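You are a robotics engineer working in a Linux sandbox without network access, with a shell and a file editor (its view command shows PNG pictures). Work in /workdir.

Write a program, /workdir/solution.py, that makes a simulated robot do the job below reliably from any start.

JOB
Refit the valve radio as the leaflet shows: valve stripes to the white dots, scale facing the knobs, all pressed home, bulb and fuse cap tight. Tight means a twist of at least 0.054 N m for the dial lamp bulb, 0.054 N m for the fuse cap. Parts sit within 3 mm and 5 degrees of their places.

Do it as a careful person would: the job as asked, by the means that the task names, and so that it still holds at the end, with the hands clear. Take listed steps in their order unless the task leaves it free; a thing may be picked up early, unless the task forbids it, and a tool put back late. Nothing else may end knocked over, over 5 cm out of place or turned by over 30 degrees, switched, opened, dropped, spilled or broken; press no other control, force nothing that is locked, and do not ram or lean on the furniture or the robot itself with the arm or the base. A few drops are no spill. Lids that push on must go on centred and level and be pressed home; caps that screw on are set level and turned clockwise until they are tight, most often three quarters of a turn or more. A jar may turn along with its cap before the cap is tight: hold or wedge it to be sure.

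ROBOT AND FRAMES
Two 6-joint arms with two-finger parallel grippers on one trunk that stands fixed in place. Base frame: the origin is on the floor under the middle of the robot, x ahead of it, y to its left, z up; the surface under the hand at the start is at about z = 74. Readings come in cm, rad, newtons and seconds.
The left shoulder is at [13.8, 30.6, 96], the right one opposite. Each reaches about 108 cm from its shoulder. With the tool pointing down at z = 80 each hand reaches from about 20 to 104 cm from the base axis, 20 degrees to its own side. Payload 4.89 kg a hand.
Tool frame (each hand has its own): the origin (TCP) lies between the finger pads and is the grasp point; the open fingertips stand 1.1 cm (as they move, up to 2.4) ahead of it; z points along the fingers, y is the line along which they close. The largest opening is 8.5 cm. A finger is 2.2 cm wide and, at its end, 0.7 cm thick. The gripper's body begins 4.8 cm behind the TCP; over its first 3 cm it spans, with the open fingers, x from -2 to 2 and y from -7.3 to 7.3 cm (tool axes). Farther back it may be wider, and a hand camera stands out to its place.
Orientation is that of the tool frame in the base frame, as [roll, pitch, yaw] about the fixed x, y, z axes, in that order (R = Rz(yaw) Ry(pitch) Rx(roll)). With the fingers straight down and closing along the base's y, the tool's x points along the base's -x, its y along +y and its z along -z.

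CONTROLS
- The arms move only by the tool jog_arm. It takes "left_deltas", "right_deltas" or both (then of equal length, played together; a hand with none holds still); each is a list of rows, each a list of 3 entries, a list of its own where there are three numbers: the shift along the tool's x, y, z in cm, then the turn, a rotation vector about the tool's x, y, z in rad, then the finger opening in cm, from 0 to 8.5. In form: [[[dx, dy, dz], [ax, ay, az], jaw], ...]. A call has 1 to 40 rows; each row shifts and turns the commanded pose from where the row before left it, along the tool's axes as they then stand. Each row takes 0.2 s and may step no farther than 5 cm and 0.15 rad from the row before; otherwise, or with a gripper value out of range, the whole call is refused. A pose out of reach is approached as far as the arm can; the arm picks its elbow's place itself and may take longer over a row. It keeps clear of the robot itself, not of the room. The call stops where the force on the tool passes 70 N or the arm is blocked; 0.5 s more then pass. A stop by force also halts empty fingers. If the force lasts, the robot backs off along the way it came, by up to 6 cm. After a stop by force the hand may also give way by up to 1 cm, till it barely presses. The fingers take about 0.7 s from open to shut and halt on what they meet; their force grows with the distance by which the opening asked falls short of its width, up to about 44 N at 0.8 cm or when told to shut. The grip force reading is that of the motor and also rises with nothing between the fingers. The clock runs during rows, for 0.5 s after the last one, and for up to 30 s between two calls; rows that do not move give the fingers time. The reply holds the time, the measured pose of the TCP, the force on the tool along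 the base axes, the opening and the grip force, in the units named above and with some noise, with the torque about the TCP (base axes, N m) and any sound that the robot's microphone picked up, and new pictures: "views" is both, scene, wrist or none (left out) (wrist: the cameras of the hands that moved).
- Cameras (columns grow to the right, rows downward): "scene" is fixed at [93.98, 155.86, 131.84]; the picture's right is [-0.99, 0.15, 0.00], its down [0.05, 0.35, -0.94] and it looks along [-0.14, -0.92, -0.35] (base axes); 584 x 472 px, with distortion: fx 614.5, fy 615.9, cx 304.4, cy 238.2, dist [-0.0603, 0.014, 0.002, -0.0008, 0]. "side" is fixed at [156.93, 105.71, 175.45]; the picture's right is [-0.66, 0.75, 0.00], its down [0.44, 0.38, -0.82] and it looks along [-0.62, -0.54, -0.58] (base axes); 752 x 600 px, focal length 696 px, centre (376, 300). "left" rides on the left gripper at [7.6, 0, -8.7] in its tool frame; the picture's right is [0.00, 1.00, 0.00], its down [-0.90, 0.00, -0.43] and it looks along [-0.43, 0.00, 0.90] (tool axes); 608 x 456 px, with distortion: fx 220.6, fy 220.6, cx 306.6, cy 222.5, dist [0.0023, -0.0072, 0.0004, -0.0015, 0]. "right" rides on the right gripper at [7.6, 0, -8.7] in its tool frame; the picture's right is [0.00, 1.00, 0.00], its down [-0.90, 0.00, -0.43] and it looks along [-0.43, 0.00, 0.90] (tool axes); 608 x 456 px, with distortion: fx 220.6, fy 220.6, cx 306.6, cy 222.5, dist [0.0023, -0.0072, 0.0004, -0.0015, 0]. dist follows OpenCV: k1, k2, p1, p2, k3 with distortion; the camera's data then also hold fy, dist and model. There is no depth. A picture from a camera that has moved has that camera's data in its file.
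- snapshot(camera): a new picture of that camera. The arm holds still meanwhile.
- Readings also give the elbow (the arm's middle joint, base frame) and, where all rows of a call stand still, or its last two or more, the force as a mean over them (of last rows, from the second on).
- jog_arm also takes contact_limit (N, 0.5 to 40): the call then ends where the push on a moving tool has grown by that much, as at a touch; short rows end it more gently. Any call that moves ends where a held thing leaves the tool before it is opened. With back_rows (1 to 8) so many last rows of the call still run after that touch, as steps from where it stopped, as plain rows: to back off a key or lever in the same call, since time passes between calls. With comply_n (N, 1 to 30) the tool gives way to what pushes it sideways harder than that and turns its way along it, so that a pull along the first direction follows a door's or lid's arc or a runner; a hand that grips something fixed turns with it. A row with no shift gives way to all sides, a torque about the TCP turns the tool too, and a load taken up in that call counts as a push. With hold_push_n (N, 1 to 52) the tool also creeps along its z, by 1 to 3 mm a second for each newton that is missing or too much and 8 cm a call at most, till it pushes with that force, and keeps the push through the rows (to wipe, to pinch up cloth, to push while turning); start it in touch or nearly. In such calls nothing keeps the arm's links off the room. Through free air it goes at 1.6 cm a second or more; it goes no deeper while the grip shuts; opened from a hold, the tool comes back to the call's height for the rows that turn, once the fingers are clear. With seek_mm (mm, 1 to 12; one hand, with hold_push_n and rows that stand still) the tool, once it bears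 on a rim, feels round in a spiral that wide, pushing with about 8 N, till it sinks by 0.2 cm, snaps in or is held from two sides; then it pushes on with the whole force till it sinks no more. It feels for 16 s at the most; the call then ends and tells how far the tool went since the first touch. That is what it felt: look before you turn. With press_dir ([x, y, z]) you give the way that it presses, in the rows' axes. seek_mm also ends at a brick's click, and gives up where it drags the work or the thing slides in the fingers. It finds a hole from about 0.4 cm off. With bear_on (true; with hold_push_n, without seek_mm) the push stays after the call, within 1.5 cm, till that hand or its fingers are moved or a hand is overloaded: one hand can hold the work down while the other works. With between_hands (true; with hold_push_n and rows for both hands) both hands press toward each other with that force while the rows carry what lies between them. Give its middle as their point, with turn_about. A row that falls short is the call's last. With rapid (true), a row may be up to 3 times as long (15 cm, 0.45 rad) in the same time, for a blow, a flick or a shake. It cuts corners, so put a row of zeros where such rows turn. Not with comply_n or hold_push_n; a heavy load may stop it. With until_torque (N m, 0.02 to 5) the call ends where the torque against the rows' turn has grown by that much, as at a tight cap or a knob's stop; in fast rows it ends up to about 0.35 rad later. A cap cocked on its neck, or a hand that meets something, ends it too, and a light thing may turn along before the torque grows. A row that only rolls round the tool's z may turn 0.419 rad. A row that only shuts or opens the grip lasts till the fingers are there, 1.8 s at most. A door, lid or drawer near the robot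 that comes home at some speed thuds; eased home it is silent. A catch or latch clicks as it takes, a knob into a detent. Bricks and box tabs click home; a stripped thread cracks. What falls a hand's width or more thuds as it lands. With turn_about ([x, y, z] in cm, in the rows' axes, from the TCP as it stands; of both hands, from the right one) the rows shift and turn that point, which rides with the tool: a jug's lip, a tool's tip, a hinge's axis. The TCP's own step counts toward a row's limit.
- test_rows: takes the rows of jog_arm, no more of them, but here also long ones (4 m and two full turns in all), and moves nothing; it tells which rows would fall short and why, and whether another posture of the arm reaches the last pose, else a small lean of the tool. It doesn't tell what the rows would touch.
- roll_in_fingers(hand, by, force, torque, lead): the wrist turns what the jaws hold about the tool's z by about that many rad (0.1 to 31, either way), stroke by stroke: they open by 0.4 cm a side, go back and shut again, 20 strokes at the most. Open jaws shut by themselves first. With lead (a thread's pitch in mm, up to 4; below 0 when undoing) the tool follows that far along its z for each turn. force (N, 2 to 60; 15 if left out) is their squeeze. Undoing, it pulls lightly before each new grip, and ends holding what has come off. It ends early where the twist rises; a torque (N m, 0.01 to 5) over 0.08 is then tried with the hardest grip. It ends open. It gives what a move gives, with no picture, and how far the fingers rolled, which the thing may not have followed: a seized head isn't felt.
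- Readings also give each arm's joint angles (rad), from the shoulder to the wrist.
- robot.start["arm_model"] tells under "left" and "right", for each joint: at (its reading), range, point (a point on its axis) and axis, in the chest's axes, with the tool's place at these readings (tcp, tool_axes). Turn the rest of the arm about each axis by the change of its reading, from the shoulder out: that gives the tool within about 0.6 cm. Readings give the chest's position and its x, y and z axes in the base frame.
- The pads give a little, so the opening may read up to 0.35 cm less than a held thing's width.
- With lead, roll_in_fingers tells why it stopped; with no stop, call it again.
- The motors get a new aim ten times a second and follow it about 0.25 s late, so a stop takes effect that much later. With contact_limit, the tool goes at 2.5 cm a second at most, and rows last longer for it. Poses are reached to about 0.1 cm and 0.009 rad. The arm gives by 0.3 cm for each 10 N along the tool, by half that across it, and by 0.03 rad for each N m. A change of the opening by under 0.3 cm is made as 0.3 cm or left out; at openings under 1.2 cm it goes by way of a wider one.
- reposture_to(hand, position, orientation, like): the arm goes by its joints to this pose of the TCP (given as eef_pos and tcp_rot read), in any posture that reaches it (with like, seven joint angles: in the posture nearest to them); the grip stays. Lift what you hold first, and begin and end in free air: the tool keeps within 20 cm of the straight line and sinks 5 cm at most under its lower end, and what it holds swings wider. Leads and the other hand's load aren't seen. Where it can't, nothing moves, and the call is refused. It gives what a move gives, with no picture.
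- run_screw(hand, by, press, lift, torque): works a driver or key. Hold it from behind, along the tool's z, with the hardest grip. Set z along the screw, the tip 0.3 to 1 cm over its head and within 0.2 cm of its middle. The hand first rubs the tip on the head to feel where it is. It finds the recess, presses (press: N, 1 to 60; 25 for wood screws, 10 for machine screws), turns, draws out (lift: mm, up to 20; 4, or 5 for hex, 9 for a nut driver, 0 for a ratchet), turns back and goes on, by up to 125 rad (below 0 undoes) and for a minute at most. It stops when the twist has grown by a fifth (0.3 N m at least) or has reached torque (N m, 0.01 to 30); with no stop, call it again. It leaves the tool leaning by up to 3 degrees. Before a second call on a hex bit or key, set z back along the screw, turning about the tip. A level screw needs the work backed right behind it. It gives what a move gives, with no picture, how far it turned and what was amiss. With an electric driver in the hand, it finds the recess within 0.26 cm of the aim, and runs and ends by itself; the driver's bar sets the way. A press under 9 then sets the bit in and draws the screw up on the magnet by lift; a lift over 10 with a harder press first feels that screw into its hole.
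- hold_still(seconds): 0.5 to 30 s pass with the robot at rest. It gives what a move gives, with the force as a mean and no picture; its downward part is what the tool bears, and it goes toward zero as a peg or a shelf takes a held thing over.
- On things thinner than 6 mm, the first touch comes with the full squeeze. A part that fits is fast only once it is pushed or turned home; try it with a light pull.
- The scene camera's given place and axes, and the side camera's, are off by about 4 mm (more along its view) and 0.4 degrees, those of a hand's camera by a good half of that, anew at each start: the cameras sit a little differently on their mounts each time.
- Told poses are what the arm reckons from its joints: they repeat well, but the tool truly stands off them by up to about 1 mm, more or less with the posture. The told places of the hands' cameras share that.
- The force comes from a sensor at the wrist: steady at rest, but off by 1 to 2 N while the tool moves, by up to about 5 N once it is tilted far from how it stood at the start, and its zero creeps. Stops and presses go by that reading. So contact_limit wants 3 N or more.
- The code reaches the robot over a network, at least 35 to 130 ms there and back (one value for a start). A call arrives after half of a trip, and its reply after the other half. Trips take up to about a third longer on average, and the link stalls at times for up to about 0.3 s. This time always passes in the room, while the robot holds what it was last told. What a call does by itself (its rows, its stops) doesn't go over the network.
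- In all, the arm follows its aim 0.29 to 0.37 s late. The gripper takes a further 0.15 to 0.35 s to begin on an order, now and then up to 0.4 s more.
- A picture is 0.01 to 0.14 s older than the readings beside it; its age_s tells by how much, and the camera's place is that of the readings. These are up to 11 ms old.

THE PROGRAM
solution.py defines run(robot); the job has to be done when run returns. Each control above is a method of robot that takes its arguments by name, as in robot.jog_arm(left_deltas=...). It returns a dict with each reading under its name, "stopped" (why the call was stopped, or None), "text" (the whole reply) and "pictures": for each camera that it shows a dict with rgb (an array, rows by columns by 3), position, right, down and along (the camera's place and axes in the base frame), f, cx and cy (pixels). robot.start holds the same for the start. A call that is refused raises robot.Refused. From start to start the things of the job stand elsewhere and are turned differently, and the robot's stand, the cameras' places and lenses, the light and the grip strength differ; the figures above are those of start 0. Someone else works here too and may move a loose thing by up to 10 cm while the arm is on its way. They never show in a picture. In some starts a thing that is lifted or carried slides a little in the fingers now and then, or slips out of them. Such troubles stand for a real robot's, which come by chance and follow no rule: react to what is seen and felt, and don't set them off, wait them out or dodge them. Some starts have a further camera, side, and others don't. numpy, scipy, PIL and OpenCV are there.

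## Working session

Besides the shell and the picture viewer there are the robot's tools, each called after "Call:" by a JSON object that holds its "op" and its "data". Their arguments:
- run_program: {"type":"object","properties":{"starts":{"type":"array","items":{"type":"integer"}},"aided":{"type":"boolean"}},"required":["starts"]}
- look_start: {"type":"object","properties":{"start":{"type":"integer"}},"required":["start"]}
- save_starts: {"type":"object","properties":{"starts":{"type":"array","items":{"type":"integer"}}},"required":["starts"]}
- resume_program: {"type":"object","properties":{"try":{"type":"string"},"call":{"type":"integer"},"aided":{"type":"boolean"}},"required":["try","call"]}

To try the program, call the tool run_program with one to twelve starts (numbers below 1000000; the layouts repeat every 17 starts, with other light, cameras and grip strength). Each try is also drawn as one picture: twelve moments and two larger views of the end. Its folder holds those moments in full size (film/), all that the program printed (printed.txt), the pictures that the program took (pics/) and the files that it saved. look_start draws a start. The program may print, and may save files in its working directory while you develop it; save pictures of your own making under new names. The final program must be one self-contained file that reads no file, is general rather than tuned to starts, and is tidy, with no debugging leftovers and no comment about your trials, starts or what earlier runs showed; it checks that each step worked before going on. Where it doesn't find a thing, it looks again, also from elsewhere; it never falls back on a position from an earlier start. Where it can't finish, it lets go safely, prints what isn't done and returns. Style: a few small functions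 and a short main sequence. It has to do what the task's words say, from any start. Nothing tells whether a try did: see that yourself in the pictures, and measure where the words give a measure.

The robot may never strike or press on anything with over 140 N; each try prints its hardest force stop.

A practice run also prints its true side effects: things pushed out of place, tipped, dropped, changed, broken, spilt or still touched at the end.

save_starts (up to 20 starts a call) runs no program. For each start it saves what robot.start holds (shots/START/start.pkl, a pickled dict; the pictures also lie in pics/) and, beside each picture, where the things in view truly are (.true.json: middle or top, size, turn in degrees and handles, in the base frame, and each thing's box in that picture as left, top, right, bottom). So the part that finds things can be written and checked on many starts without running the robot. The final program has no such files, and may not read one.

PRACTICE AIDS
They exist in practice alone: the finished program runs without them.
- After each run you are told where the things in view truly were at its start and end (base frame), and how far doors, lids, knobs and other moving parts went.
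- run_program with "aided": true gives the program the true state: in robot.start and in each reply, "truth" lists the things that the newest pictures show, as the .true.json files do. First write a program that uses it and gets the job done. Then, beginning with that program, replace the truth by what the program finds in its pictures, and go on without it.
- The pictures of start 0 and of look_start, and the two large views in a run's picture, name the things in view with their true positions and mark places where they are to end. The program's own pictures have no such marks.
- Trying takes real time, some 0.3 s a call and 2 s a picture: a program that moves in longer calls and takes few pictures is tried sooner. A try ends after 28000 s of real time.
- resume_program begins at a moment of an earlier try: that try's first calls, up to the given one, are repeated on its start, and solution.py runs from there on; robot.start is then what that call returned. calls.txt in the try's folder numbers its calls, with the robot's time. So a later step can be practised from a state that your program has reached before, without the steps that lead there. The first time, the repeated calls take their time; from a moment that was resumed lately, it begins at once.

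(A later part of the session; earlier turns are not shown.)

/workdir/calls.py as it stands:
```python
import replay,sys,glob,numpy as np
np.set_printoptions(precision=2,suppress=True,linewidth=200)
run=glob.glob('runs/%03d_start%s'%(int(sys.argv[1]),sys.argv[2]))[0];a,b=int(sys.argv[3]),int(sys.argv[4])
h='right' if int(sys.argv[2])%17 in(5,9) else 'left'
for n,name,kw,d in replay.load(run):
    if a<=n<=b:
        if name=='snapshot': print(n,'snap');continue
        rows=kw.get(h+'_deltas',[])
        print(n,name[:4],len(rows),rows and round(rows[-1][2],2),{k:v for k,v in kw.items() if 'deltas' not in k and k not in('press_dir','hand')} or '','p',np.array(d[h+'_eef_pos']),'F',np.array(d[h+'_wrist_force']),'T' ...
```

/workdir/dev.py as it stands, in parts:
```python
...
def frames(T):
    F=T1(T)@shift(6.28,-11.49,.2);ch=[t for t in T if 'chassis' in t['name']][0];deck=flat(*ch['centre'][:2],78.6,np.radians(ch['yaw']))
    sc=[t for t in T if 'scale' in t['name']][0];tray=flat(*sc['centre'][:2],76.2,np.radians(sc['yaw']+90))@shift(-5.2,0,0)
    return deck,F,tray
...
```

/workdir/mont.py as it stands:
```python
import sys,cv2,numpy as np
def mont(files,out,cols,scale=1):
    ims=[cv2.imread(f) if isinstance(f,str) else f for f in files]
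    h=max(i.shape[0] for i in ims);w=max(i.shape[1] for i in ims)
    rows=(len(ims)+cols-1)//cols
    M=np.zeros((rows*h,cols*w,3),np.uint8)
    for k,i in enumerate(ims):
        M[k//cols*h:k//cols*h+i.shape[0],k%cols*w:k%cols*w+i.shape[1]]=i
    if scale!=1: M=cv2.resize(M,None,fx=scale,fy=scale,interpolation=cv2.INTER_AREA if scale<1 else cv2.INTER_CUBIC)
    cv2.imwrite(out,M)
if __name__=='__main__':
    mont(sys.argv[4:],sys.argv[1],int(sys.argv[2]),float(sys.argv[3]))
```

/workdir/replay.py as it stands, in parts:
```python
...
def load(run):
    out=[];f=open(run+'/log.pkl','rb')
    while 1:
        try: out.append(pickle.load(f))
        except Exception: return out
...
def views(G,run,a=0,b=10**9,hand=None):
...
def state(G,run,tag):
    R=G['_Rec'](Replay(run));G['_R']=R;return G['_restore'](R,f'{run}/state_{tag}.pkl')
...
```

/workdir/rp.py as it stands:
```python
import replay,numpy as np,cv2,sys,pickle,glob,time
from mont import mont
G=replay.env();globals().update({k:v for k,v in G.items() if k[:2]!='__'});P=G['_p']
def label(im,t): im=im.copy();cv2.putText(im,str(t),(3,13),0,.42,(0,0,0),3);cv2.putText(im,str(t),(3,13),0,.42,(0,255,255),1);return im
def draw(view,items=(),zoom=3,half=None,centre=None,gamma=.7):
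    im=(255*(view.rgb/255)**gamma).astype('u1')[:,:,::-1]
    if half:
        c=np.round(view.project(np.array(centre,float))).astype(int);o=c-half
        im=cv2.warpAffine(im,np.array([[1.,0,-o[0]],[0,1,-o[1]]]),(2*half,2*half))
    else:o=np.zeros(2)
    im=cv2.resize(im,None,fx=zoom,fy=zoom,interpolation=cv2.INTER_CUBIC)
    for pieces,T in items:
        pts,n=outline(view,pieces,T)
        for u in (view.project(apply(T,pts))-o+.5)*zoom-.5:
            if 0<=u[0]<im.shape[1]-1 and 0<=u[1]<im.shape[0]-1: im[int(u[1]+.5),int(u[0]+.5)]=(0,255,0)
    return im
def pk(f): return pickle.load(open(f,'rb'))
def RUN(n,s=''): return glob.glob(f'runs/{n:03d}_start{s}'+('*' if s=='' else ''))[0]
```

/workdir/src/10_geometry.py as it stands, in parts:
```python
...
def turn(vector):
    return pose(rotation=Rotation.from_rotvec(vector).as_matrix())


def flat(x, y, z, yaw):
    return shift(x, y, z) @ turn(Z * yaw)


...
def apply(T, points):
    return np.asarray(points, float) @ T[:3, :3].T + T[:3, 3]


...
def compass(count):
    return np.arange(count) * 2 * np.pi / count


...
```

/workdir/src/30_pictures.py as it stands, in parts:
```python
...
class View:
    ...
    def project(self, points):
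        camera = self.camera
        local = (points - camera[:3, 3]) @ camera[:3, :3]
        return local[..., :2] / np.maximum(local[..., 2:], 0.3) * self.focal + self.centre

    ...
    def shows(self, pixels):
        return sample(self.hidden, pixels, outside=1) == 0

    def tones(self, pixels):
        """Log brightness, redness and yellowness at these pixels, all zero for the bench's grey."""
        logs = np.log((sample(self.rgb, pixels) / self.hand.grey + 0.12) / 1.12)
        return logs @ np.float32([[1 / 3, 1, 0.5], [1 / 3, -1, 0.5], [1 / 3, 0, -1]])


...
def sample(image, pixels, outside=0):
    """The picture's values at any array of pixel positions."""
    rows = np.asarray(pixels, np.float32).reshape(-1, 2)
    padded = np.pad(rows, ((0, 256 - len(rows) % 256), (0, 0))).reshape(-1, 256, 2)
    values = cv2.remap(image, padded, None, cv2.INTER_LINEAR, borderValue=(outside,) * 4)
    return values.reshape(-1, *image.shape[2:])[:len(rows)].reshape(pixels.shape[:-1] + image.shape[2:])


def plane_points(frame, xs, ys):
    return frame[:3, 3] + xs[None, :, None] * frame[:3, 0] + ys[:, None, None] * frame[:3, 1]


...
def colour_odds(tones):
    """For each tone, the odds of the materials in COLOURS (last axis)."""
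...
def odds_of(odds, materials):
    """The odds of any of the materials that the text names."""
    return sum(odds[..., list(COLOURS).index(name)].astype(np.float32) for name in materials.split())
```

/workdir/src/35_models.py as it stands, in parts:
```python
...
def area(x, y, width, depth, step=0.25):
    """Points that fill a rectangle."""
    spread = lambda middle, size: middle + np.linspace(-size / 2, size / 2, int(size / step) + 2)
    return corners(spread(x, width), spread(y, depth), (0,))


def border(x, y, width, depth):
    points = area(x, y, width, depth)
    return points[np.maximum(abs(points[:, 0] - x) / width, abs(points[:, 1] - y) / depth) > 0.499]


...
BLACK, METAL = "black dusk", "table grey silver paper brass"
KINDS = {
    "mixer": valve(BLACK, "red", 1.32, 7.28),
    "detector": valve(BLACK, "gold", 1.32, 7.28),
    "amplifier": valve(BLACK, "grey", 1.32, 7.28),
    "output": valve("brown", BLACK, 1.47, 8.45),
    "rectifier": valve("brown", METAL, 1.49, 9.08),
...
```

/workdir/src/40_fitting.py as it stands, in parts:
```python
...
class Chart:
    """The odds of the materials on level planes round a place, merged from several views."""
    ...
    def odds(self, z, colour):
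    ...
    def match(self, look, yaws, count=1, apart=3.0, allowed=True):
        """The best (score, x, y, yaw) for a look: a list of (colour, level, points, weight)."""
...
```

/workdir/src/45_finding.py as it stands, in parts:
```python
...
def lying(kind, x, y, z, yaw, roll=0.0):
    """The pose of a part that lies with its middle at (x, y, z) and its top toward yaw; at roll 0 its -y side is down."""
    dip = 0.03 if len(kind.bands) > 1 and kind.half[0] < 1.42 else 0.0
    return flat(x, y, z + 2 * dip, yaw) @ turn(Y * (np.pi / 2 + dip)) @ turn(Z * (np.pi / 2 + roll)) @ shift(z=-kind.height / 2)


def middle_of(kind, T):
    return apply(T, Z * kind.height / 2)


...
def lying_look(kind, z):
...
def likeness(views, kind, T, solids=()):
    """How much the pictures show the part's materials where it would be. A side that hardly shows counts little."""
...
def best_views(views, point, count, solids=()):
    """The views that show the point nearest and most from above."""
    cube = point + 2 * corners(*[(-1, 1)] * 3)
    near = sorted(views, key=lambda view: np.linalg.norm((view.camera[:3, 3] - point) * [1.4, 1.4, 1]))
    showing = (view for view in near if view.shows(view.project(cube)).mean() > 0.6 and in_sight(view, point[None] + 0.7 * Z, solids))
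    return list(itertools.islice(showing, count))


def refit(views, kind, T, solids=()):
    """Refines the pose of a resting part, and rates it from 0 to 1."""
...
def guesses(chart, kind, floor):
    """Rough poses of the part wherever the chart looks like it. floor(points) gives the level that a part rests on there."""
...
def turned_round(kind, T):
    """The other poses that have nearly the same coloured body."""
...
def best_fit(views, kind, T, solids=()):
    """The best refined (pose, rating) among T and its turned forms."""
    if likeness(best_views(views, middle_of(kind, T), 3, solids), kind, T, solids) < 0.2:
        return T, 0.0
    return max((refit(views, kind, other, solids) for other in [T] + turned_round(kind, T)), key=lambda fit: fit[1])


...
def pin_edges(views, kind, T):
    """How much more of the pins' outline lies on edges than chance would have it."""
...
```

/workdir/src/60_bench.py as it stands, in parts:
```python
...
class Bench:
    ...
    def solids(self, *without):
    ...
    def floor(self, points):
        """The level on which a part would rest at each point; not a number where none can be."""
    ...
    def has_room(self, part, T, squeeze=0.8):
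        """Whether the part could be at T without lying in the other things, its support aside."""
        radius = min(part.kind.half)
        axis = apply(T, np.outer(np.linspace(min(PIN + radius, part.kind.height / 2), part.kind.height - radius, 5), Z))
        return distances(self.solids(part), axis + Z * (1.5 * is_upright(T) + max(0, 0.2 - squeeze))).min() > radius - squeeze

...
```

View /workdir/v/a.png

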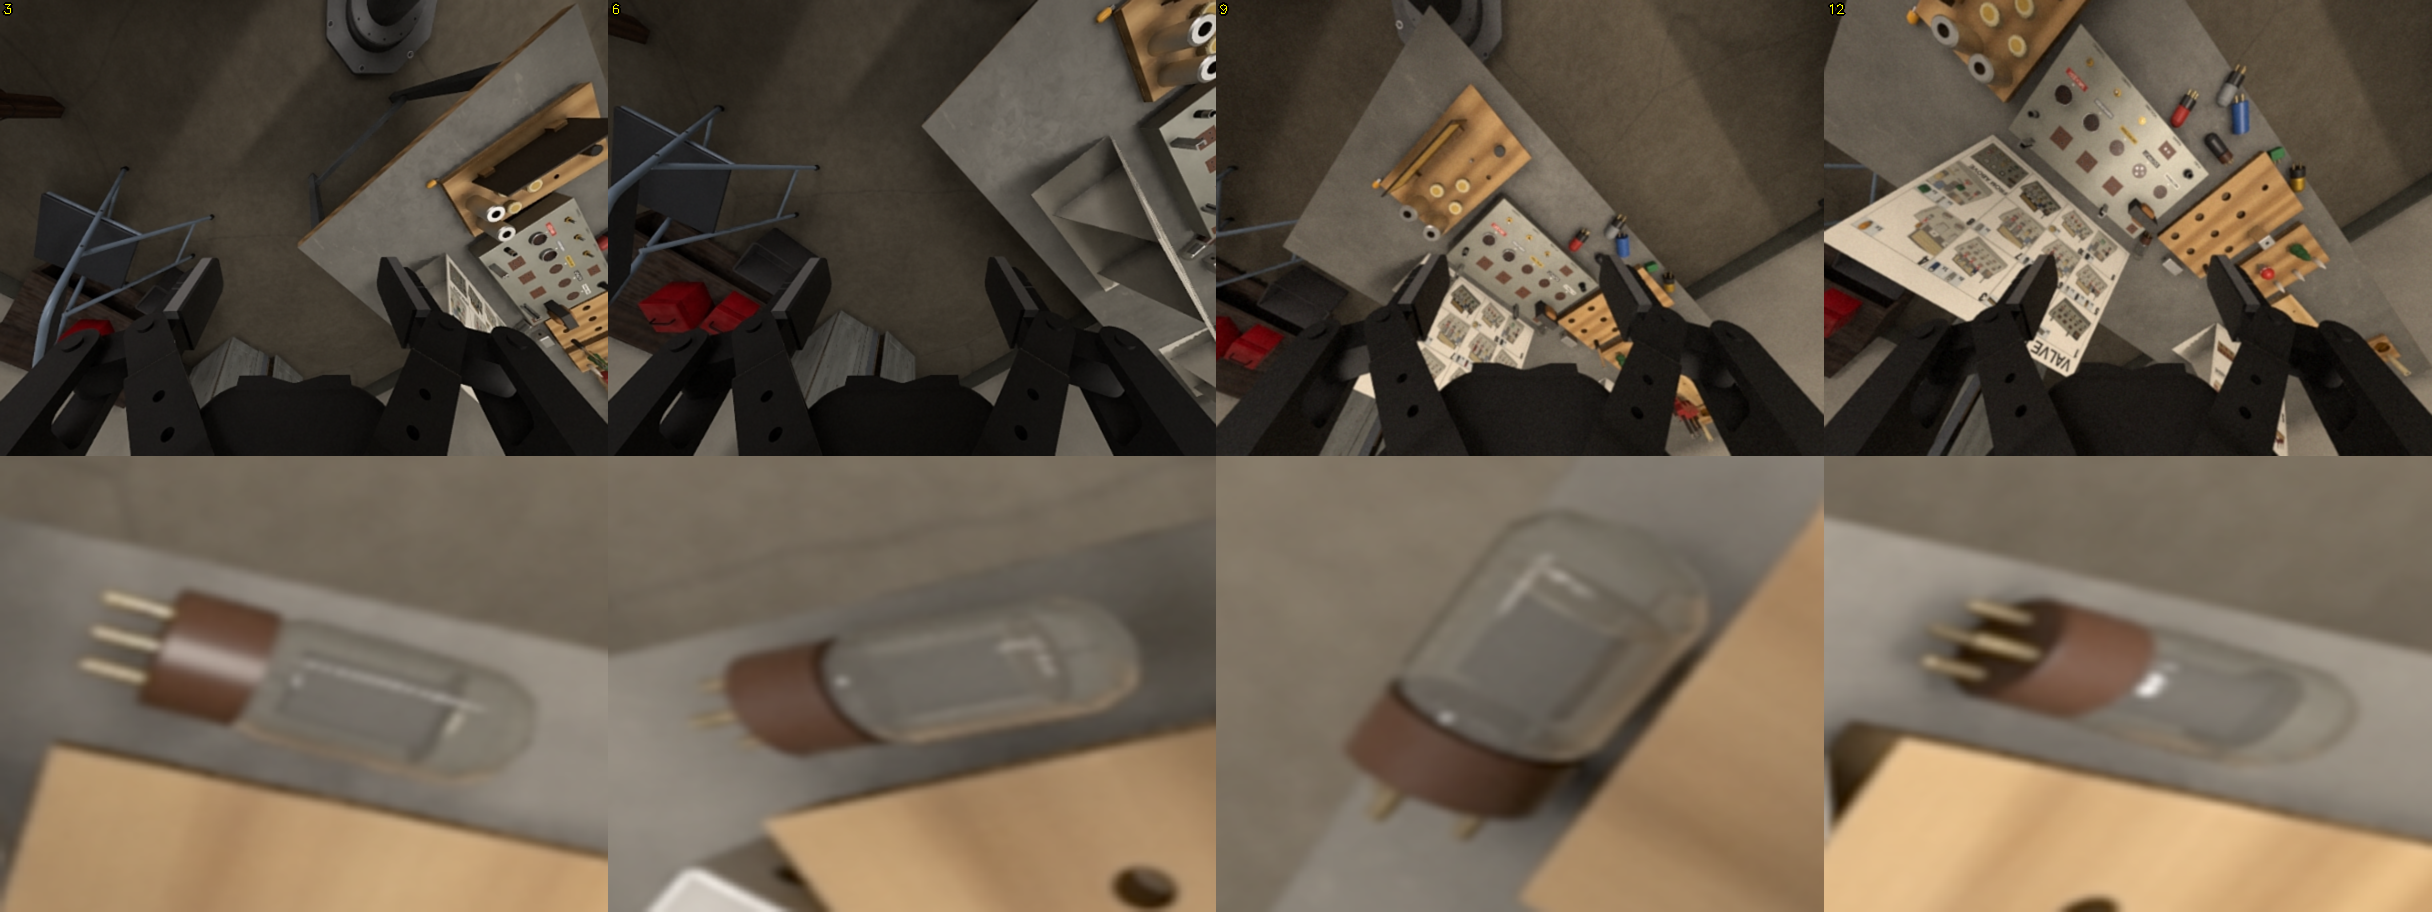

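```bash
cd /workdir && cat > b1.py <<'E'
from rp import *
run=RUN(28,3)
V=replay.views(G,run)
rack=flat(93.9,59.3,76.4,np.radians(-136));deck=flat(76.9,32,78.6,np.radians(-135))
for n in (9,12,15,18):
    v=V[n]
    for name,pts in (('rack',apply(rack,area(0,0,14,24,.5))),('table',apply(deck,border(0,0,41,28))*(1,1,0)+74*Z),('deck',apply(deck,area(0,-6,30,3)))):
        u=v.project(pts);u=u[v.shows(u)]
        if len(u): print(n,name,np.percentile(v.tones(u),[20,50,80],axis=0).ravel(),np.median(sample(v.rgb,u),0))
run=RUN(28,8);b=replay.state(G,run,'15');V=list(replay.views(G,run,157,186,b.hand).values())
ch=Chart(V,b.frames['deck'][:3,3],60,1/3);p=b.parts[8];k=p.kind
for T in guesses(ch,k,b.floor):
    T2,r=best_fit(V,k,T,b.solids(p));print(P(T),P(T2),r,b.has_room(p,T,1.2),b.has_room(p,T2))
T=lying(k,74.5,64.1,75.49,np.radians(42));print(P(T));T2,r=refit(V,k,T,b.solids(p));print(P(T2),r,likeness(best_views(V,middle_of(k,T),3,b.solids(p)),k,T2,b.solids(p)),b.has_room(p,T2))
print([(q.name,P(q.T)) for q in b.parts])
E
python b1.py
```

```text
9 rack [0.15 0.22 0.46 0.22 0.24 0.49 0.33 0.27 0.53] [184.65 135.12  80.77]
9 table [-0.07  0.03  0.04  0.03  0.04  0.06  0.15  0.18  0.29] [115.28 104.83  89.82]
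9 deck [0.34 0.01 0.04 0.42 0.02 0.05 0.46 0.04 0.08] [175.4  160.68 136.65]
12 rack [0.11 0.22 0.43 0.19 0.24 0.47 0.3  0.26 0.5 ] [176.44 129.31  78.96]
12 table [-0.41  0.03  0.03 -0.2   0.04  0.05 -0.06  0.06  0.08] [90.5  80.02 69.72]
12 deck [0.11 0.01 0.03 0.4  0.02 0.04 0.62 0.03 0.07] [171.79 159.09 136.92]
15 rack [0.15 0.22 0.45 0.23 0.24 0.48 0.34 0.27 0.52] [185.83 136.06  82.44]
15 table [-0.33  0.03  0.04 -0.1   0.04  0.06  0.    0.13  0.2 ] [99.76 90.12 78.22]
15 deck [0.15 0.02 0.04 0.26 0.02 0.06 0.34 0.06 0.12] [151.17 137.25 112.94]
18 rack [0.05 0.22 0.45 0.12 0.24 0.48 0.24 0.27 0.52] [166.98 121.22  72.46]
18 table [-0.15  0.02  0.04 -0.09  0.03  0.05  0.13  0.08  0.11] [100.26  91.21  78.99]
18 deck [0.39 0.01 0.03 0.49 0.02 0.04 0.57 0.03 0.05] [191.91 174.02 150.87]
(114.68 77.65 75.49 ax150 el0) (114.76 79.62 75.49 ax-131 el0) 0.1628020929498845 True False
(92.80 74.08 75.49 ax165 el0) (91.71 72.37 75.49 ax117 el0) 0.05447351349365762 True False
(97.29 78.38 75.49 ax135 el0) (97.20 81.26 75.49 ax-148 el0) 0.06805208272151182 True True
(73.88 23.59 80.09 ax0 el0) (77.56 21.49 80.09 ax134 el0) 0.15901613116923552 True True
(75.42 24.26 78.60 up yaw0 tilt0.0) (75.43 24.48 78.60 up yaw0 tilt0.0) 0.1364762545841382 True True
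(76.75 34.92 78.60 up yaw0 tilt0.0) (77.00 34.89 78.60 up yaw0 tilt0.0) 0.14884319817497568 True True
(71.13 61.06 75.49 ax42 el0)
(71.25 61.18 75.49 ax42 el0) 0.5582394211460885 0.708061030497796 True
[('aerial', '(102.77 51.31 75.10 up yaw-135 tilt0.0)'), ('scale', '(42.67 4.19 76.20 up yaw121 tilt0.0)'), ('coil can', '(99.37 35.15 75.48 ax-125 el0)'), ('coil can', '(72.31 50.49 75.48 ax77 el0)'), ('capacitor', '(98.07 37.78 75.53 ax-18 el0)'), ('bulb', '(51.18 35.94 74.62 ax-115 el0)'), ('detector', '(88.53 47.62 75.10 up yaw-135 tilt0.0)'), ('output', '(69.04 51.80 75.47 ax-108 el0)'), ('rectifier', 'None'), ('mixer', '(104.66 55.36 75.49 ax130 el-2)'), ('amplifier', '(104.65 44.16 75.49 ax13 el-2)'), ('screening can', '(58.46 0.31 76.20 up yaw-148 tilt0.0)'), ('screening can', '(53.16 -2.94 76.20 up yaw-148 tilt0.0)'), ('fuse', '(77.51 44.15 78.91 up yaw-120 tilt0.3)'), ('plug', '(65.59 54.64 75.00 ax-71 el0)'), ('fuse cap', '(44.36 18.13 76.20 up yaw-148 tilt0.0)'), ('knob', '(50.31 8.45 76.20 up yaw-148 tilt0.0)'), ('knob', '(55.17 5.33 76.20 up yaw-148 tilt0.0)'), ('knob', '(50.48 2.48 76.20 up yaw-148 tilt0.0)')]
```

```bash
cd /workdir && cat > b1.py <<'E'
from rp import *
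run=RUN(28,8);b=replay.state(G,run,'15');V=list(replay.views(G,run,157,186,b.hand).values())
ch=Chart(V,b.frames['deck'][:3,3],60,1/3);p=b.parts[8];k=p.kind
lev=b.floor(plane_points(np.eye(4),ch.xs,ch.ys))
print(np.array(ch.match(lying_look(k,75.5),compass(24),14,2.5,lev==74)))
T=lying(k,74.5,64.1,75.49,np.radians(42))
for v in best_views(V,middle_of(k,T),3):
    pts=apply(T,np.outer(np.linspace(1.7,2.9,4),Z))+Z*1.2;t=v.tones(v.project(pts));print(t.ravel(),odds_of(colour_odds(t),'brown'))
    pts=apply(T,np.outer(np.linspace(4,8,4),Z))+Z*1.2;t=v.tones(v.project(pts));print('  ',t.ravel(),odds_of(colour_odds(t),METAL))
im=np.dstack([ch.odds(75.5,METAL),ch.odds(75.5,'brass ochre wood'),ch.odds(75.5,'brown')])*255
cv2.imwrite('v/a.png',cv2.resize(im.astype('u1')[::-1],None,fx=3,fy=3))
E
python b1.py
```

```text
[[  0.85 110.75  79.92   2.62]
 [  0.82  88.42  75.26   2.88]
 [  0.81  94.08  81.59   2.36]
 [  0.8   97.08  83.92   2.88]
 [  0.8   91.75  78.59   1.83]
 [  0.8  111.08  52.59   4.97]
 [  0.79 107.42  82.92   0.79]
 [  0.79 113.75  54.59   5.5 ]
 [  0.78  30.42  16.92   2.36]
 [  0.78  33.75  18.92   2.36]
 [  0.78  58.08  10.92   0.79]
 [  0.78 109.08  49.59   6.02]
 [  0.77  30.08  14.26   3.4 ]
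 [  0.77  49.75 -11.74   5.5 ]]
[ 0.15  0.05 -0.    0.15  0.04 -0.01  0.13  0.05 -0.    0.12  0.06 -0.  ] [0.18 0.13 0.23 0.34]
   [-0.25 -0.02 -0.02 -0.32  0.01 -0.02 -0.33 -0.01 -0.02 -0.21 -0.01  0.03] [0.81 0.63 0.72 0.88]
[-0.68  0.25  0.22 -0.7   0.25  0.22 -0.72  0.26  0.23 -0.73  0.25  0.23] [0.94 0.92 0.91 0.89]
   [-0.42  0.01 -0.   -0.4  -0.01 -0.01 -0.38 -0.01 -0.   -0.31  0.02  0.02] [0.67 0.66 0.72 0.65]
[-0.74  0.27  0.25 -0.72  0.26  0.24 -0.74  0.26  0.25 -0.75  0.26  0.23] [0.93 0.92 0.91 0.9 ]
   [-0.52  0.01  0.02 -0.41  0.   -0.01 -0.4  -0.   -0.   -0.17  0.01  0.02] [0.55 0.64 0.71 0.92]
```

View /workdir/v/a.png

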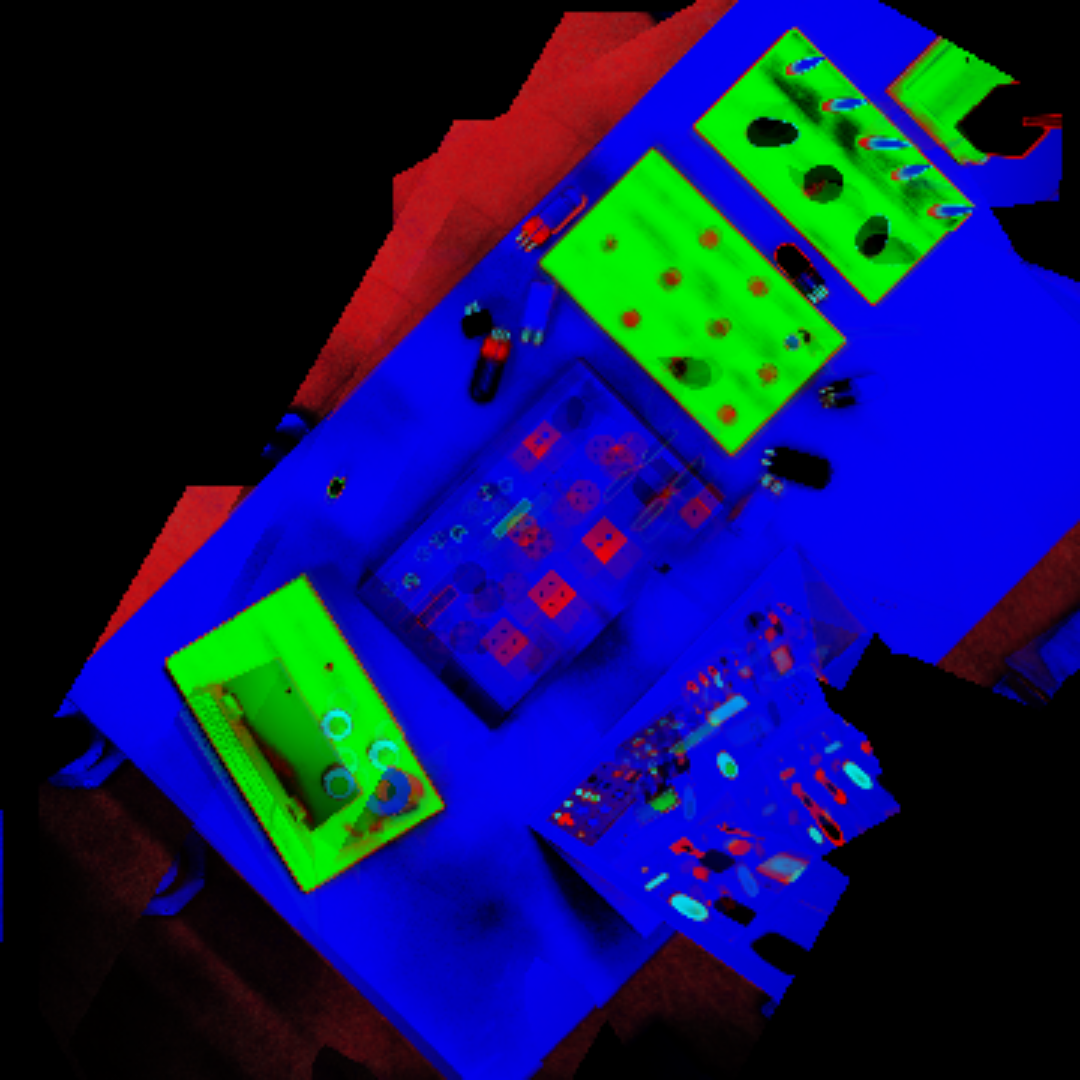

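```bash
cd /workdir && cat >> rp.py <<'E'
def dr(view,items=(),zoom=4,half=50,centre=None,gamma=.7):
    im=draw(view,items,zoom,half,centre,gamma);m=(im==(0,255,0)).all(-1);im[cv2.dilate(m.astype('u1'),np.ones((2,2)))>0]=(0,255,0);return im
def ST(n,s,tag):
    run=RUN(n,s);return run,replay.state(G,run,tag)
E
cat > b1.py <<'E'
from rp import *
run,b=ST(28,9,'04');V=replay.views(G,run,53,72,b.hand);p=b.parts[4];k=p.kind
print(P(p.T),p.rating)
T=lying(k,91.1,-42.8,75.53,np.radians(-117));ims=[]
for n in (55,57): ims.append(label(dr(V[n],[(k.pieces,T)],4,75,middle_of(k,T)),n))
vs=[V[55],V[57]];S=b.solids(p)
for T0 in (T,turned_round(k,T)[0]):
  for r in (0,.8,1.6,2.4):
    T2,q=refit(vs,k,T0@turn(Z*r),S);print(P(T2),round(q,2),round(pin_edges(vs,k,T2),1))
run,b=ST(28,11,'14');V=replay.views(G,run,140,175,b.hand);k=KINDS['plug'];L={n:d for n,_,_,d in replay.load(run)}
for n in V:
    t=[t for t in L[n]['truth'] if 'plug' in t['name']];print(n,t)
for n in (156,159): ims.append(label(dr(V[n],[],4,75,apply(V[n].tool,Z*2)),n))
mont(ims,'v/a.png',4)
E
python b1.py
```

```text
(92.72 -39.67 75.53 ax-117 el0) 0.8201314997033464
(92.68 -39.64 75.53 ax-117 el0) 0.91 32.9
(92.73 -39.69 75.53 ax-118 el0) 0.87 16.4
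(92.74 -39.68 75.53 ax-118 el0) 0.78 -5.9
(92.75 -39.69 75.53 ax-118 el0) 0.86 13.8
(88.84 -47.01 75.53 ax62 el0) 0.93 -5.4
(88.84 -47.01 75.53 ax62 el0) 0.91 -6.9
(88.84 -47.01 75.53 ax62 el0) 0.9 -5.3
(88.84 -47.01 75.53 ax62 el0) 0.91 -5.4
145 [{'name': 'voltage plug', 'centre': [76.6, 47.5, 75.0], 'size': [2.0, 2.8, 3.5], 'yaw': -165.0, 'tilt': 90, 'foot_top_z': [74.0, 76.0]}]
147 [{'name': 'voltage plug', 'centre': [76.6, 47.5, 75.0], 'size': [2.0, 2.8, 3.5], 'yaw': -165.0, 'tilt': 90, 'foot_top_z': [74.0, 76.0]}]
149 [{'name': 'voltage plug', 'centre': [76.6, 47.5, 75.0], 'size': [2.0, 2.8, 3.5], 'yaw': -165.0, 'tilt': 90, 'foot_top_z': [74.0, 76.0]}]
156 [{'name': 'voltage plug', 'centre': [76.6, 47.6, 75.0], 'size': [2.0, 2.8, 3.5], 'yaw': -51.0, 'tilt': 90, 'foot_top_z': [74.0, 76.0]}]
159 [{'name': 'voltage plug', 'centre': [59.9, 26.2, 81.5], 'size': [2.0, 2.8, 3.5], 'yaw': -147.0, 'tilt': 2, 'foot_top_z': [79.7, 83.3]}]
```

View /workdir/v/a.png

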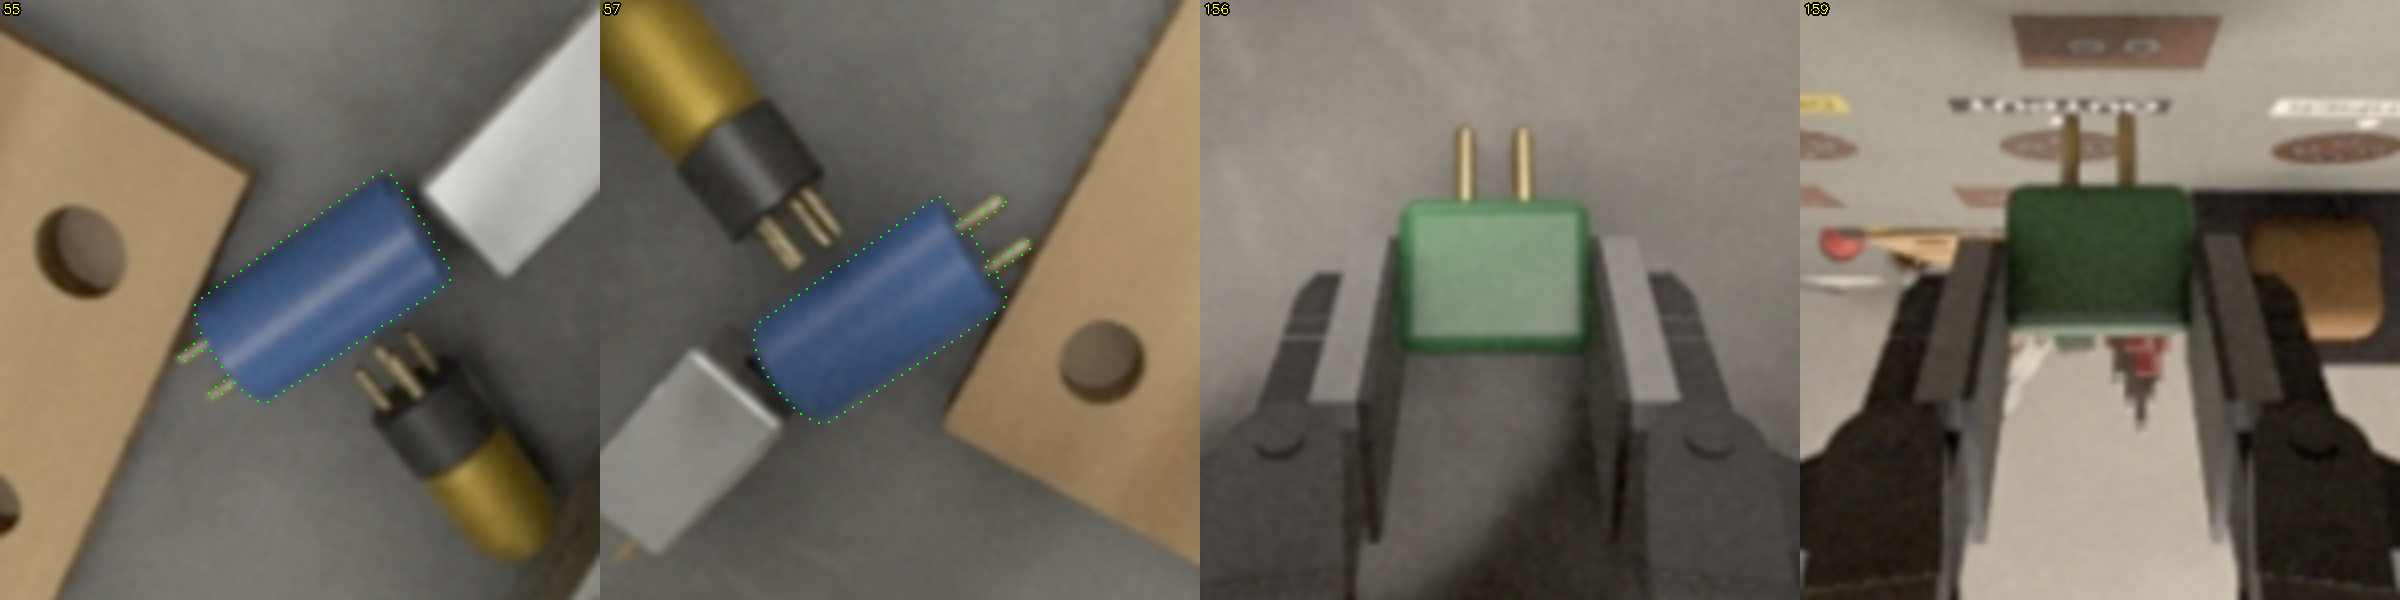

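```bash
cd /workdir && python - <<'E'
import replay,numpy as np,glob
for run in sorted(glob.glob('runs/0*')):
    try: L=replay.load(run)
    except Exception: continue
    if not any(x[1]=='roll_in_fingers' for x in L): continue
    print(run);prev=None
    for n,name,kw,d in L:
        h=kw.get('hand')
        if name=='roll_in_fingers':
            print(' ',n,kw,'before',prev[h+'_joint angles'][-1],'after',d[h+'_joint angles'][-1],round(d['time']-prev['time'],1),{k:v for k,v in d.items() if k in('fingers rolled','strokes')})
        if 'left_eef_pos' in d: prev=d
print([k for k in d])
E
grep -l roll_in ex*.py
```

```text
runs/028_start11
  224 {'hand': 'left', 'by': 8, 'force': 20, 'torque': 0.07, 'lead': 2} before -0.009 after -1.733 30.1 {'fingers rolled': 7.994, 'strokes': 4}
  225 {'hand': 'left', 'by': 8, 'force': 20, 'torque': 0.07, 'lead': 2} before -1.733 after -0.311 37.7 {'fingers rolled': 7.994, 'strokes': 4}
  226 {'hand': 'left', 'by': 8, 'force': 20, 'torque': 0.07, 'lead': 2} before -0.311 after 0.026 24.6 {'fingers rolled': 2.67, 'strokes': 4}
runs/028_start12
  133 {'hand': 'left', 'by': 8, 'force': 20, 'torque': 0.07, 'lead': 2} before -0.037 after -1.751 30.0 {'fingers rolled': 7.994, 'strokes': 4}
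  134 {'hand': 'left', 'by': 8, 'force': 20, 'torque': 0.07, 'lead': 2} before -1.751 after -0.323 37.9 {'fingers rolled': 7.994, 'strokes': 4}
  135 {'hand': 'left', 'by': 8, 'force': 20, 'torque': 0.07, 'lead': 2} before -0.323 after 0.072 24.6 {'fingers rolled': 2.653, 'strokes': 4}
runs/028_start8
  145 {'hand': 'left', 'by': 8, 'force': 20, 'torque': 0.07, 'lead': 2} before 0.044 after -1.679 29.9 {'fingers rolled': 7.994, 'strokes': 4}
  146 {'hand': 'left', 'by': 8, 'force': 20, 'torque': 0.07, 'lead': 2} before -1.679 after -0.251 38.6 {'fingers rolled': 7.994, 'strokes': 4}
  147 {'hand': 'left', 'by': 8, 'force': 20, 'torque': 0.07, 'lead': 2} before -0.251 after -0.208 26.4 {'fingers rolled': 2.705, 'strokes': 4}
runs/028_start9
  145 {'hand': 'right', 'by': 8, 'force': 20, 'torque': 0.07, 'lead': 2} before 0.094 after 1.812 29.5 {'fingers rolled': 7.994, 'strokes': 4}
  146 {'hand': 'right', 'by': 8, 'force': 20, 'torque': 0.07, 'lead': 2} before 1.812 after 0.393 38.2 {'fingers rolled': 7.994, 'strokes': 4}
  147 {'hand': 'right', 'by': 8, 'force': 20, 'torque': 0.07, 'lead': 2} before 0.393 after -0.199 25.8 {'fingers rolled': 3.229, 'strokes': 4}
['stopped', 'text', 'time', 'left_eef_pos', 'left_tcp_rot', 'left_wrist_force', 'left_torque', 'left_opening', 'left_grasp_force', 'left_joint angles', 'left_elbow', 'right_eef_pos', 'right_tcp_rot', 'right_wrist_force', 'right_torque', 'right_opening', 'right_grasp_force', 'right_joint angles', 'right_elbow', "right joints allow a turn about the tool's z of", 'chest position', 'chest axes', 'truth', 'pictures']
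ex4.py
```

```bash
cd /workdir && python calls.py 28 11 104 112 | cut -c1-300; python - <<'E'
import replay
L=replay.load('/workdir/runs/028_start11')
print([ (j['range']) for j in L[0][3]['arm_model']['left']['joints']] if 'joints' in L[0][3]['arm_model']['left'] else L[0][3]['arm_model']['left'])
for n,name,kw,d in L:
    if n==111: print(d['text'])
E
```

```text
104 jog_ 2 4.14  p [72.9  49.46 81.89] F [-0.4  0.4  0.3] T [-0.06, -0.06, -0.02] o 4.16 0.0 
105 jog_ 14 4.14 {'contact_limit': 6} p [72.87 49.57 76.95] F [-0.6  0.8  0.4] T [-0.11, -0.09, 0.0] o 4.16 0.1 
106 jog_ 2 4.14  p [72.96 49.4  76.85] F [0.  0.3 0.2] T [-0.04, -0.01, 0.01] o 4.16 0.0 
107 jog_ 2 4.14  p [72.93 49.55 76.84] F [0.2 0.1 0.2] T [-0.03, 0.0, 0.0] o 4.16 0.0 
108 jog_ 2 4.14  p [72.91 49.47 76.94] F [0.2 0.3 0.6] T [-0.07, 0.0, 0.01] o 4.16 0.1 
109 jog_ 1 1.54  p [72.9  49.46 76.94] F [-0.2  0.3 -0.1] T [-0.05, -0.04, 0.0] o 2.8 34.9 
110 snap
111 jog_ 7 1.54  p [72.91 49.42 82.85] F [0.4 0.  0.2] T [-0.01, 0.04, 0.01] o 1.56 0.1 stopped in row 7 (left hand): the held thing left the tool; 
112 jog_ 3 1.54  p [72.85 49.42 85.98] F [-0.2 -0.1 -0.3] T [0.02, -0.03, -0.02] o 1.56 0.1 
{'at': [-0.5524, -0.08971, 0.0, 1.8394, 1.74952, 1.57062, -0.55135], 'range': [[-2.96706, 2.96706], [-1.65806, 1.95477], [0.0, 0.0], [0.03491, 2.86234], [-1.15192, 4.76475], [-2.96706, 2.96706], [-3.05433, 3.05433]], 'point': [[6.0, 42.0, 0.0], [13.24, 30.25, 0.0], [13.24, 30.25, 0.0], [3.13, 39.41, 42.33], [35.96, 59.65, 35.35], [42.63, 48.84, 35.35], [51.14, 54.08, 25.35]], 'axis': [[0.0, 0.0, -1.0], [-0.5248, 0.8512, 0.0], [0.0, 0.0, 0.0], [-0.5248, 0.8512, 0.0], [0.5248, -0.8512, 0.0], [0.8512, 0.5248, -0.0002], [0.0001, 0.0003, 1.0]], 'slides': [False, False, False, False, False, False, False], 'tcp': [51.14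, 54.08, 11.14], 'tool_axes': [[-1.0, -0.0011, 0.0001], [-0.0011, 1.0, -0.0003], [-0.0001, -0.0003, -1.0]]}
time: 190.3
left_eef_pos: [72.91, 49.42, 82.85]
left_tcp_rot: [3.138, -0.26, 2.031]
left_wrist_force: [0.4, 0.0, 0.2]
left_torque: [-0.01, 0.04, 0.01]
left_opening: 1.56
left_grasp_force: 0.1
left_joint angles: [-0.22, 0.667, 0.0, 1.517, 2.124, 1.824, -1.323]
left_elbow: [31.8, 47.0, 129.4]
right_eef_pos: [28.01, -47.99, 115.08]
right_tcp_rot: [-3.141, 0.0, -3.142]
right_wrist_force: [-0.4, -0.6, 0.0]
right_torque: [0.08, -0.06, 0.01]
right_opening: 8.52
right_grasp_force: 0.0
right_joint angles: [-0.892, -0.745, 0.0, 2.004, 1.258, 1.571, -0.892]
right_elbow: [-11.49, -19.1, 127.2]
left joints allow a turn about the tool's z of: [1.745, -4.363]
chest position: [-0.0, -0.01, 96.01]
chest axes: [[1.0, 0.0, 0.0001], [0.0, 1.0, 0.0], [-0.0001, 0.0, 1.0]]
stopped in row 7 (left hand): the held thing left the tool; the commanded pose is now the measured one
```

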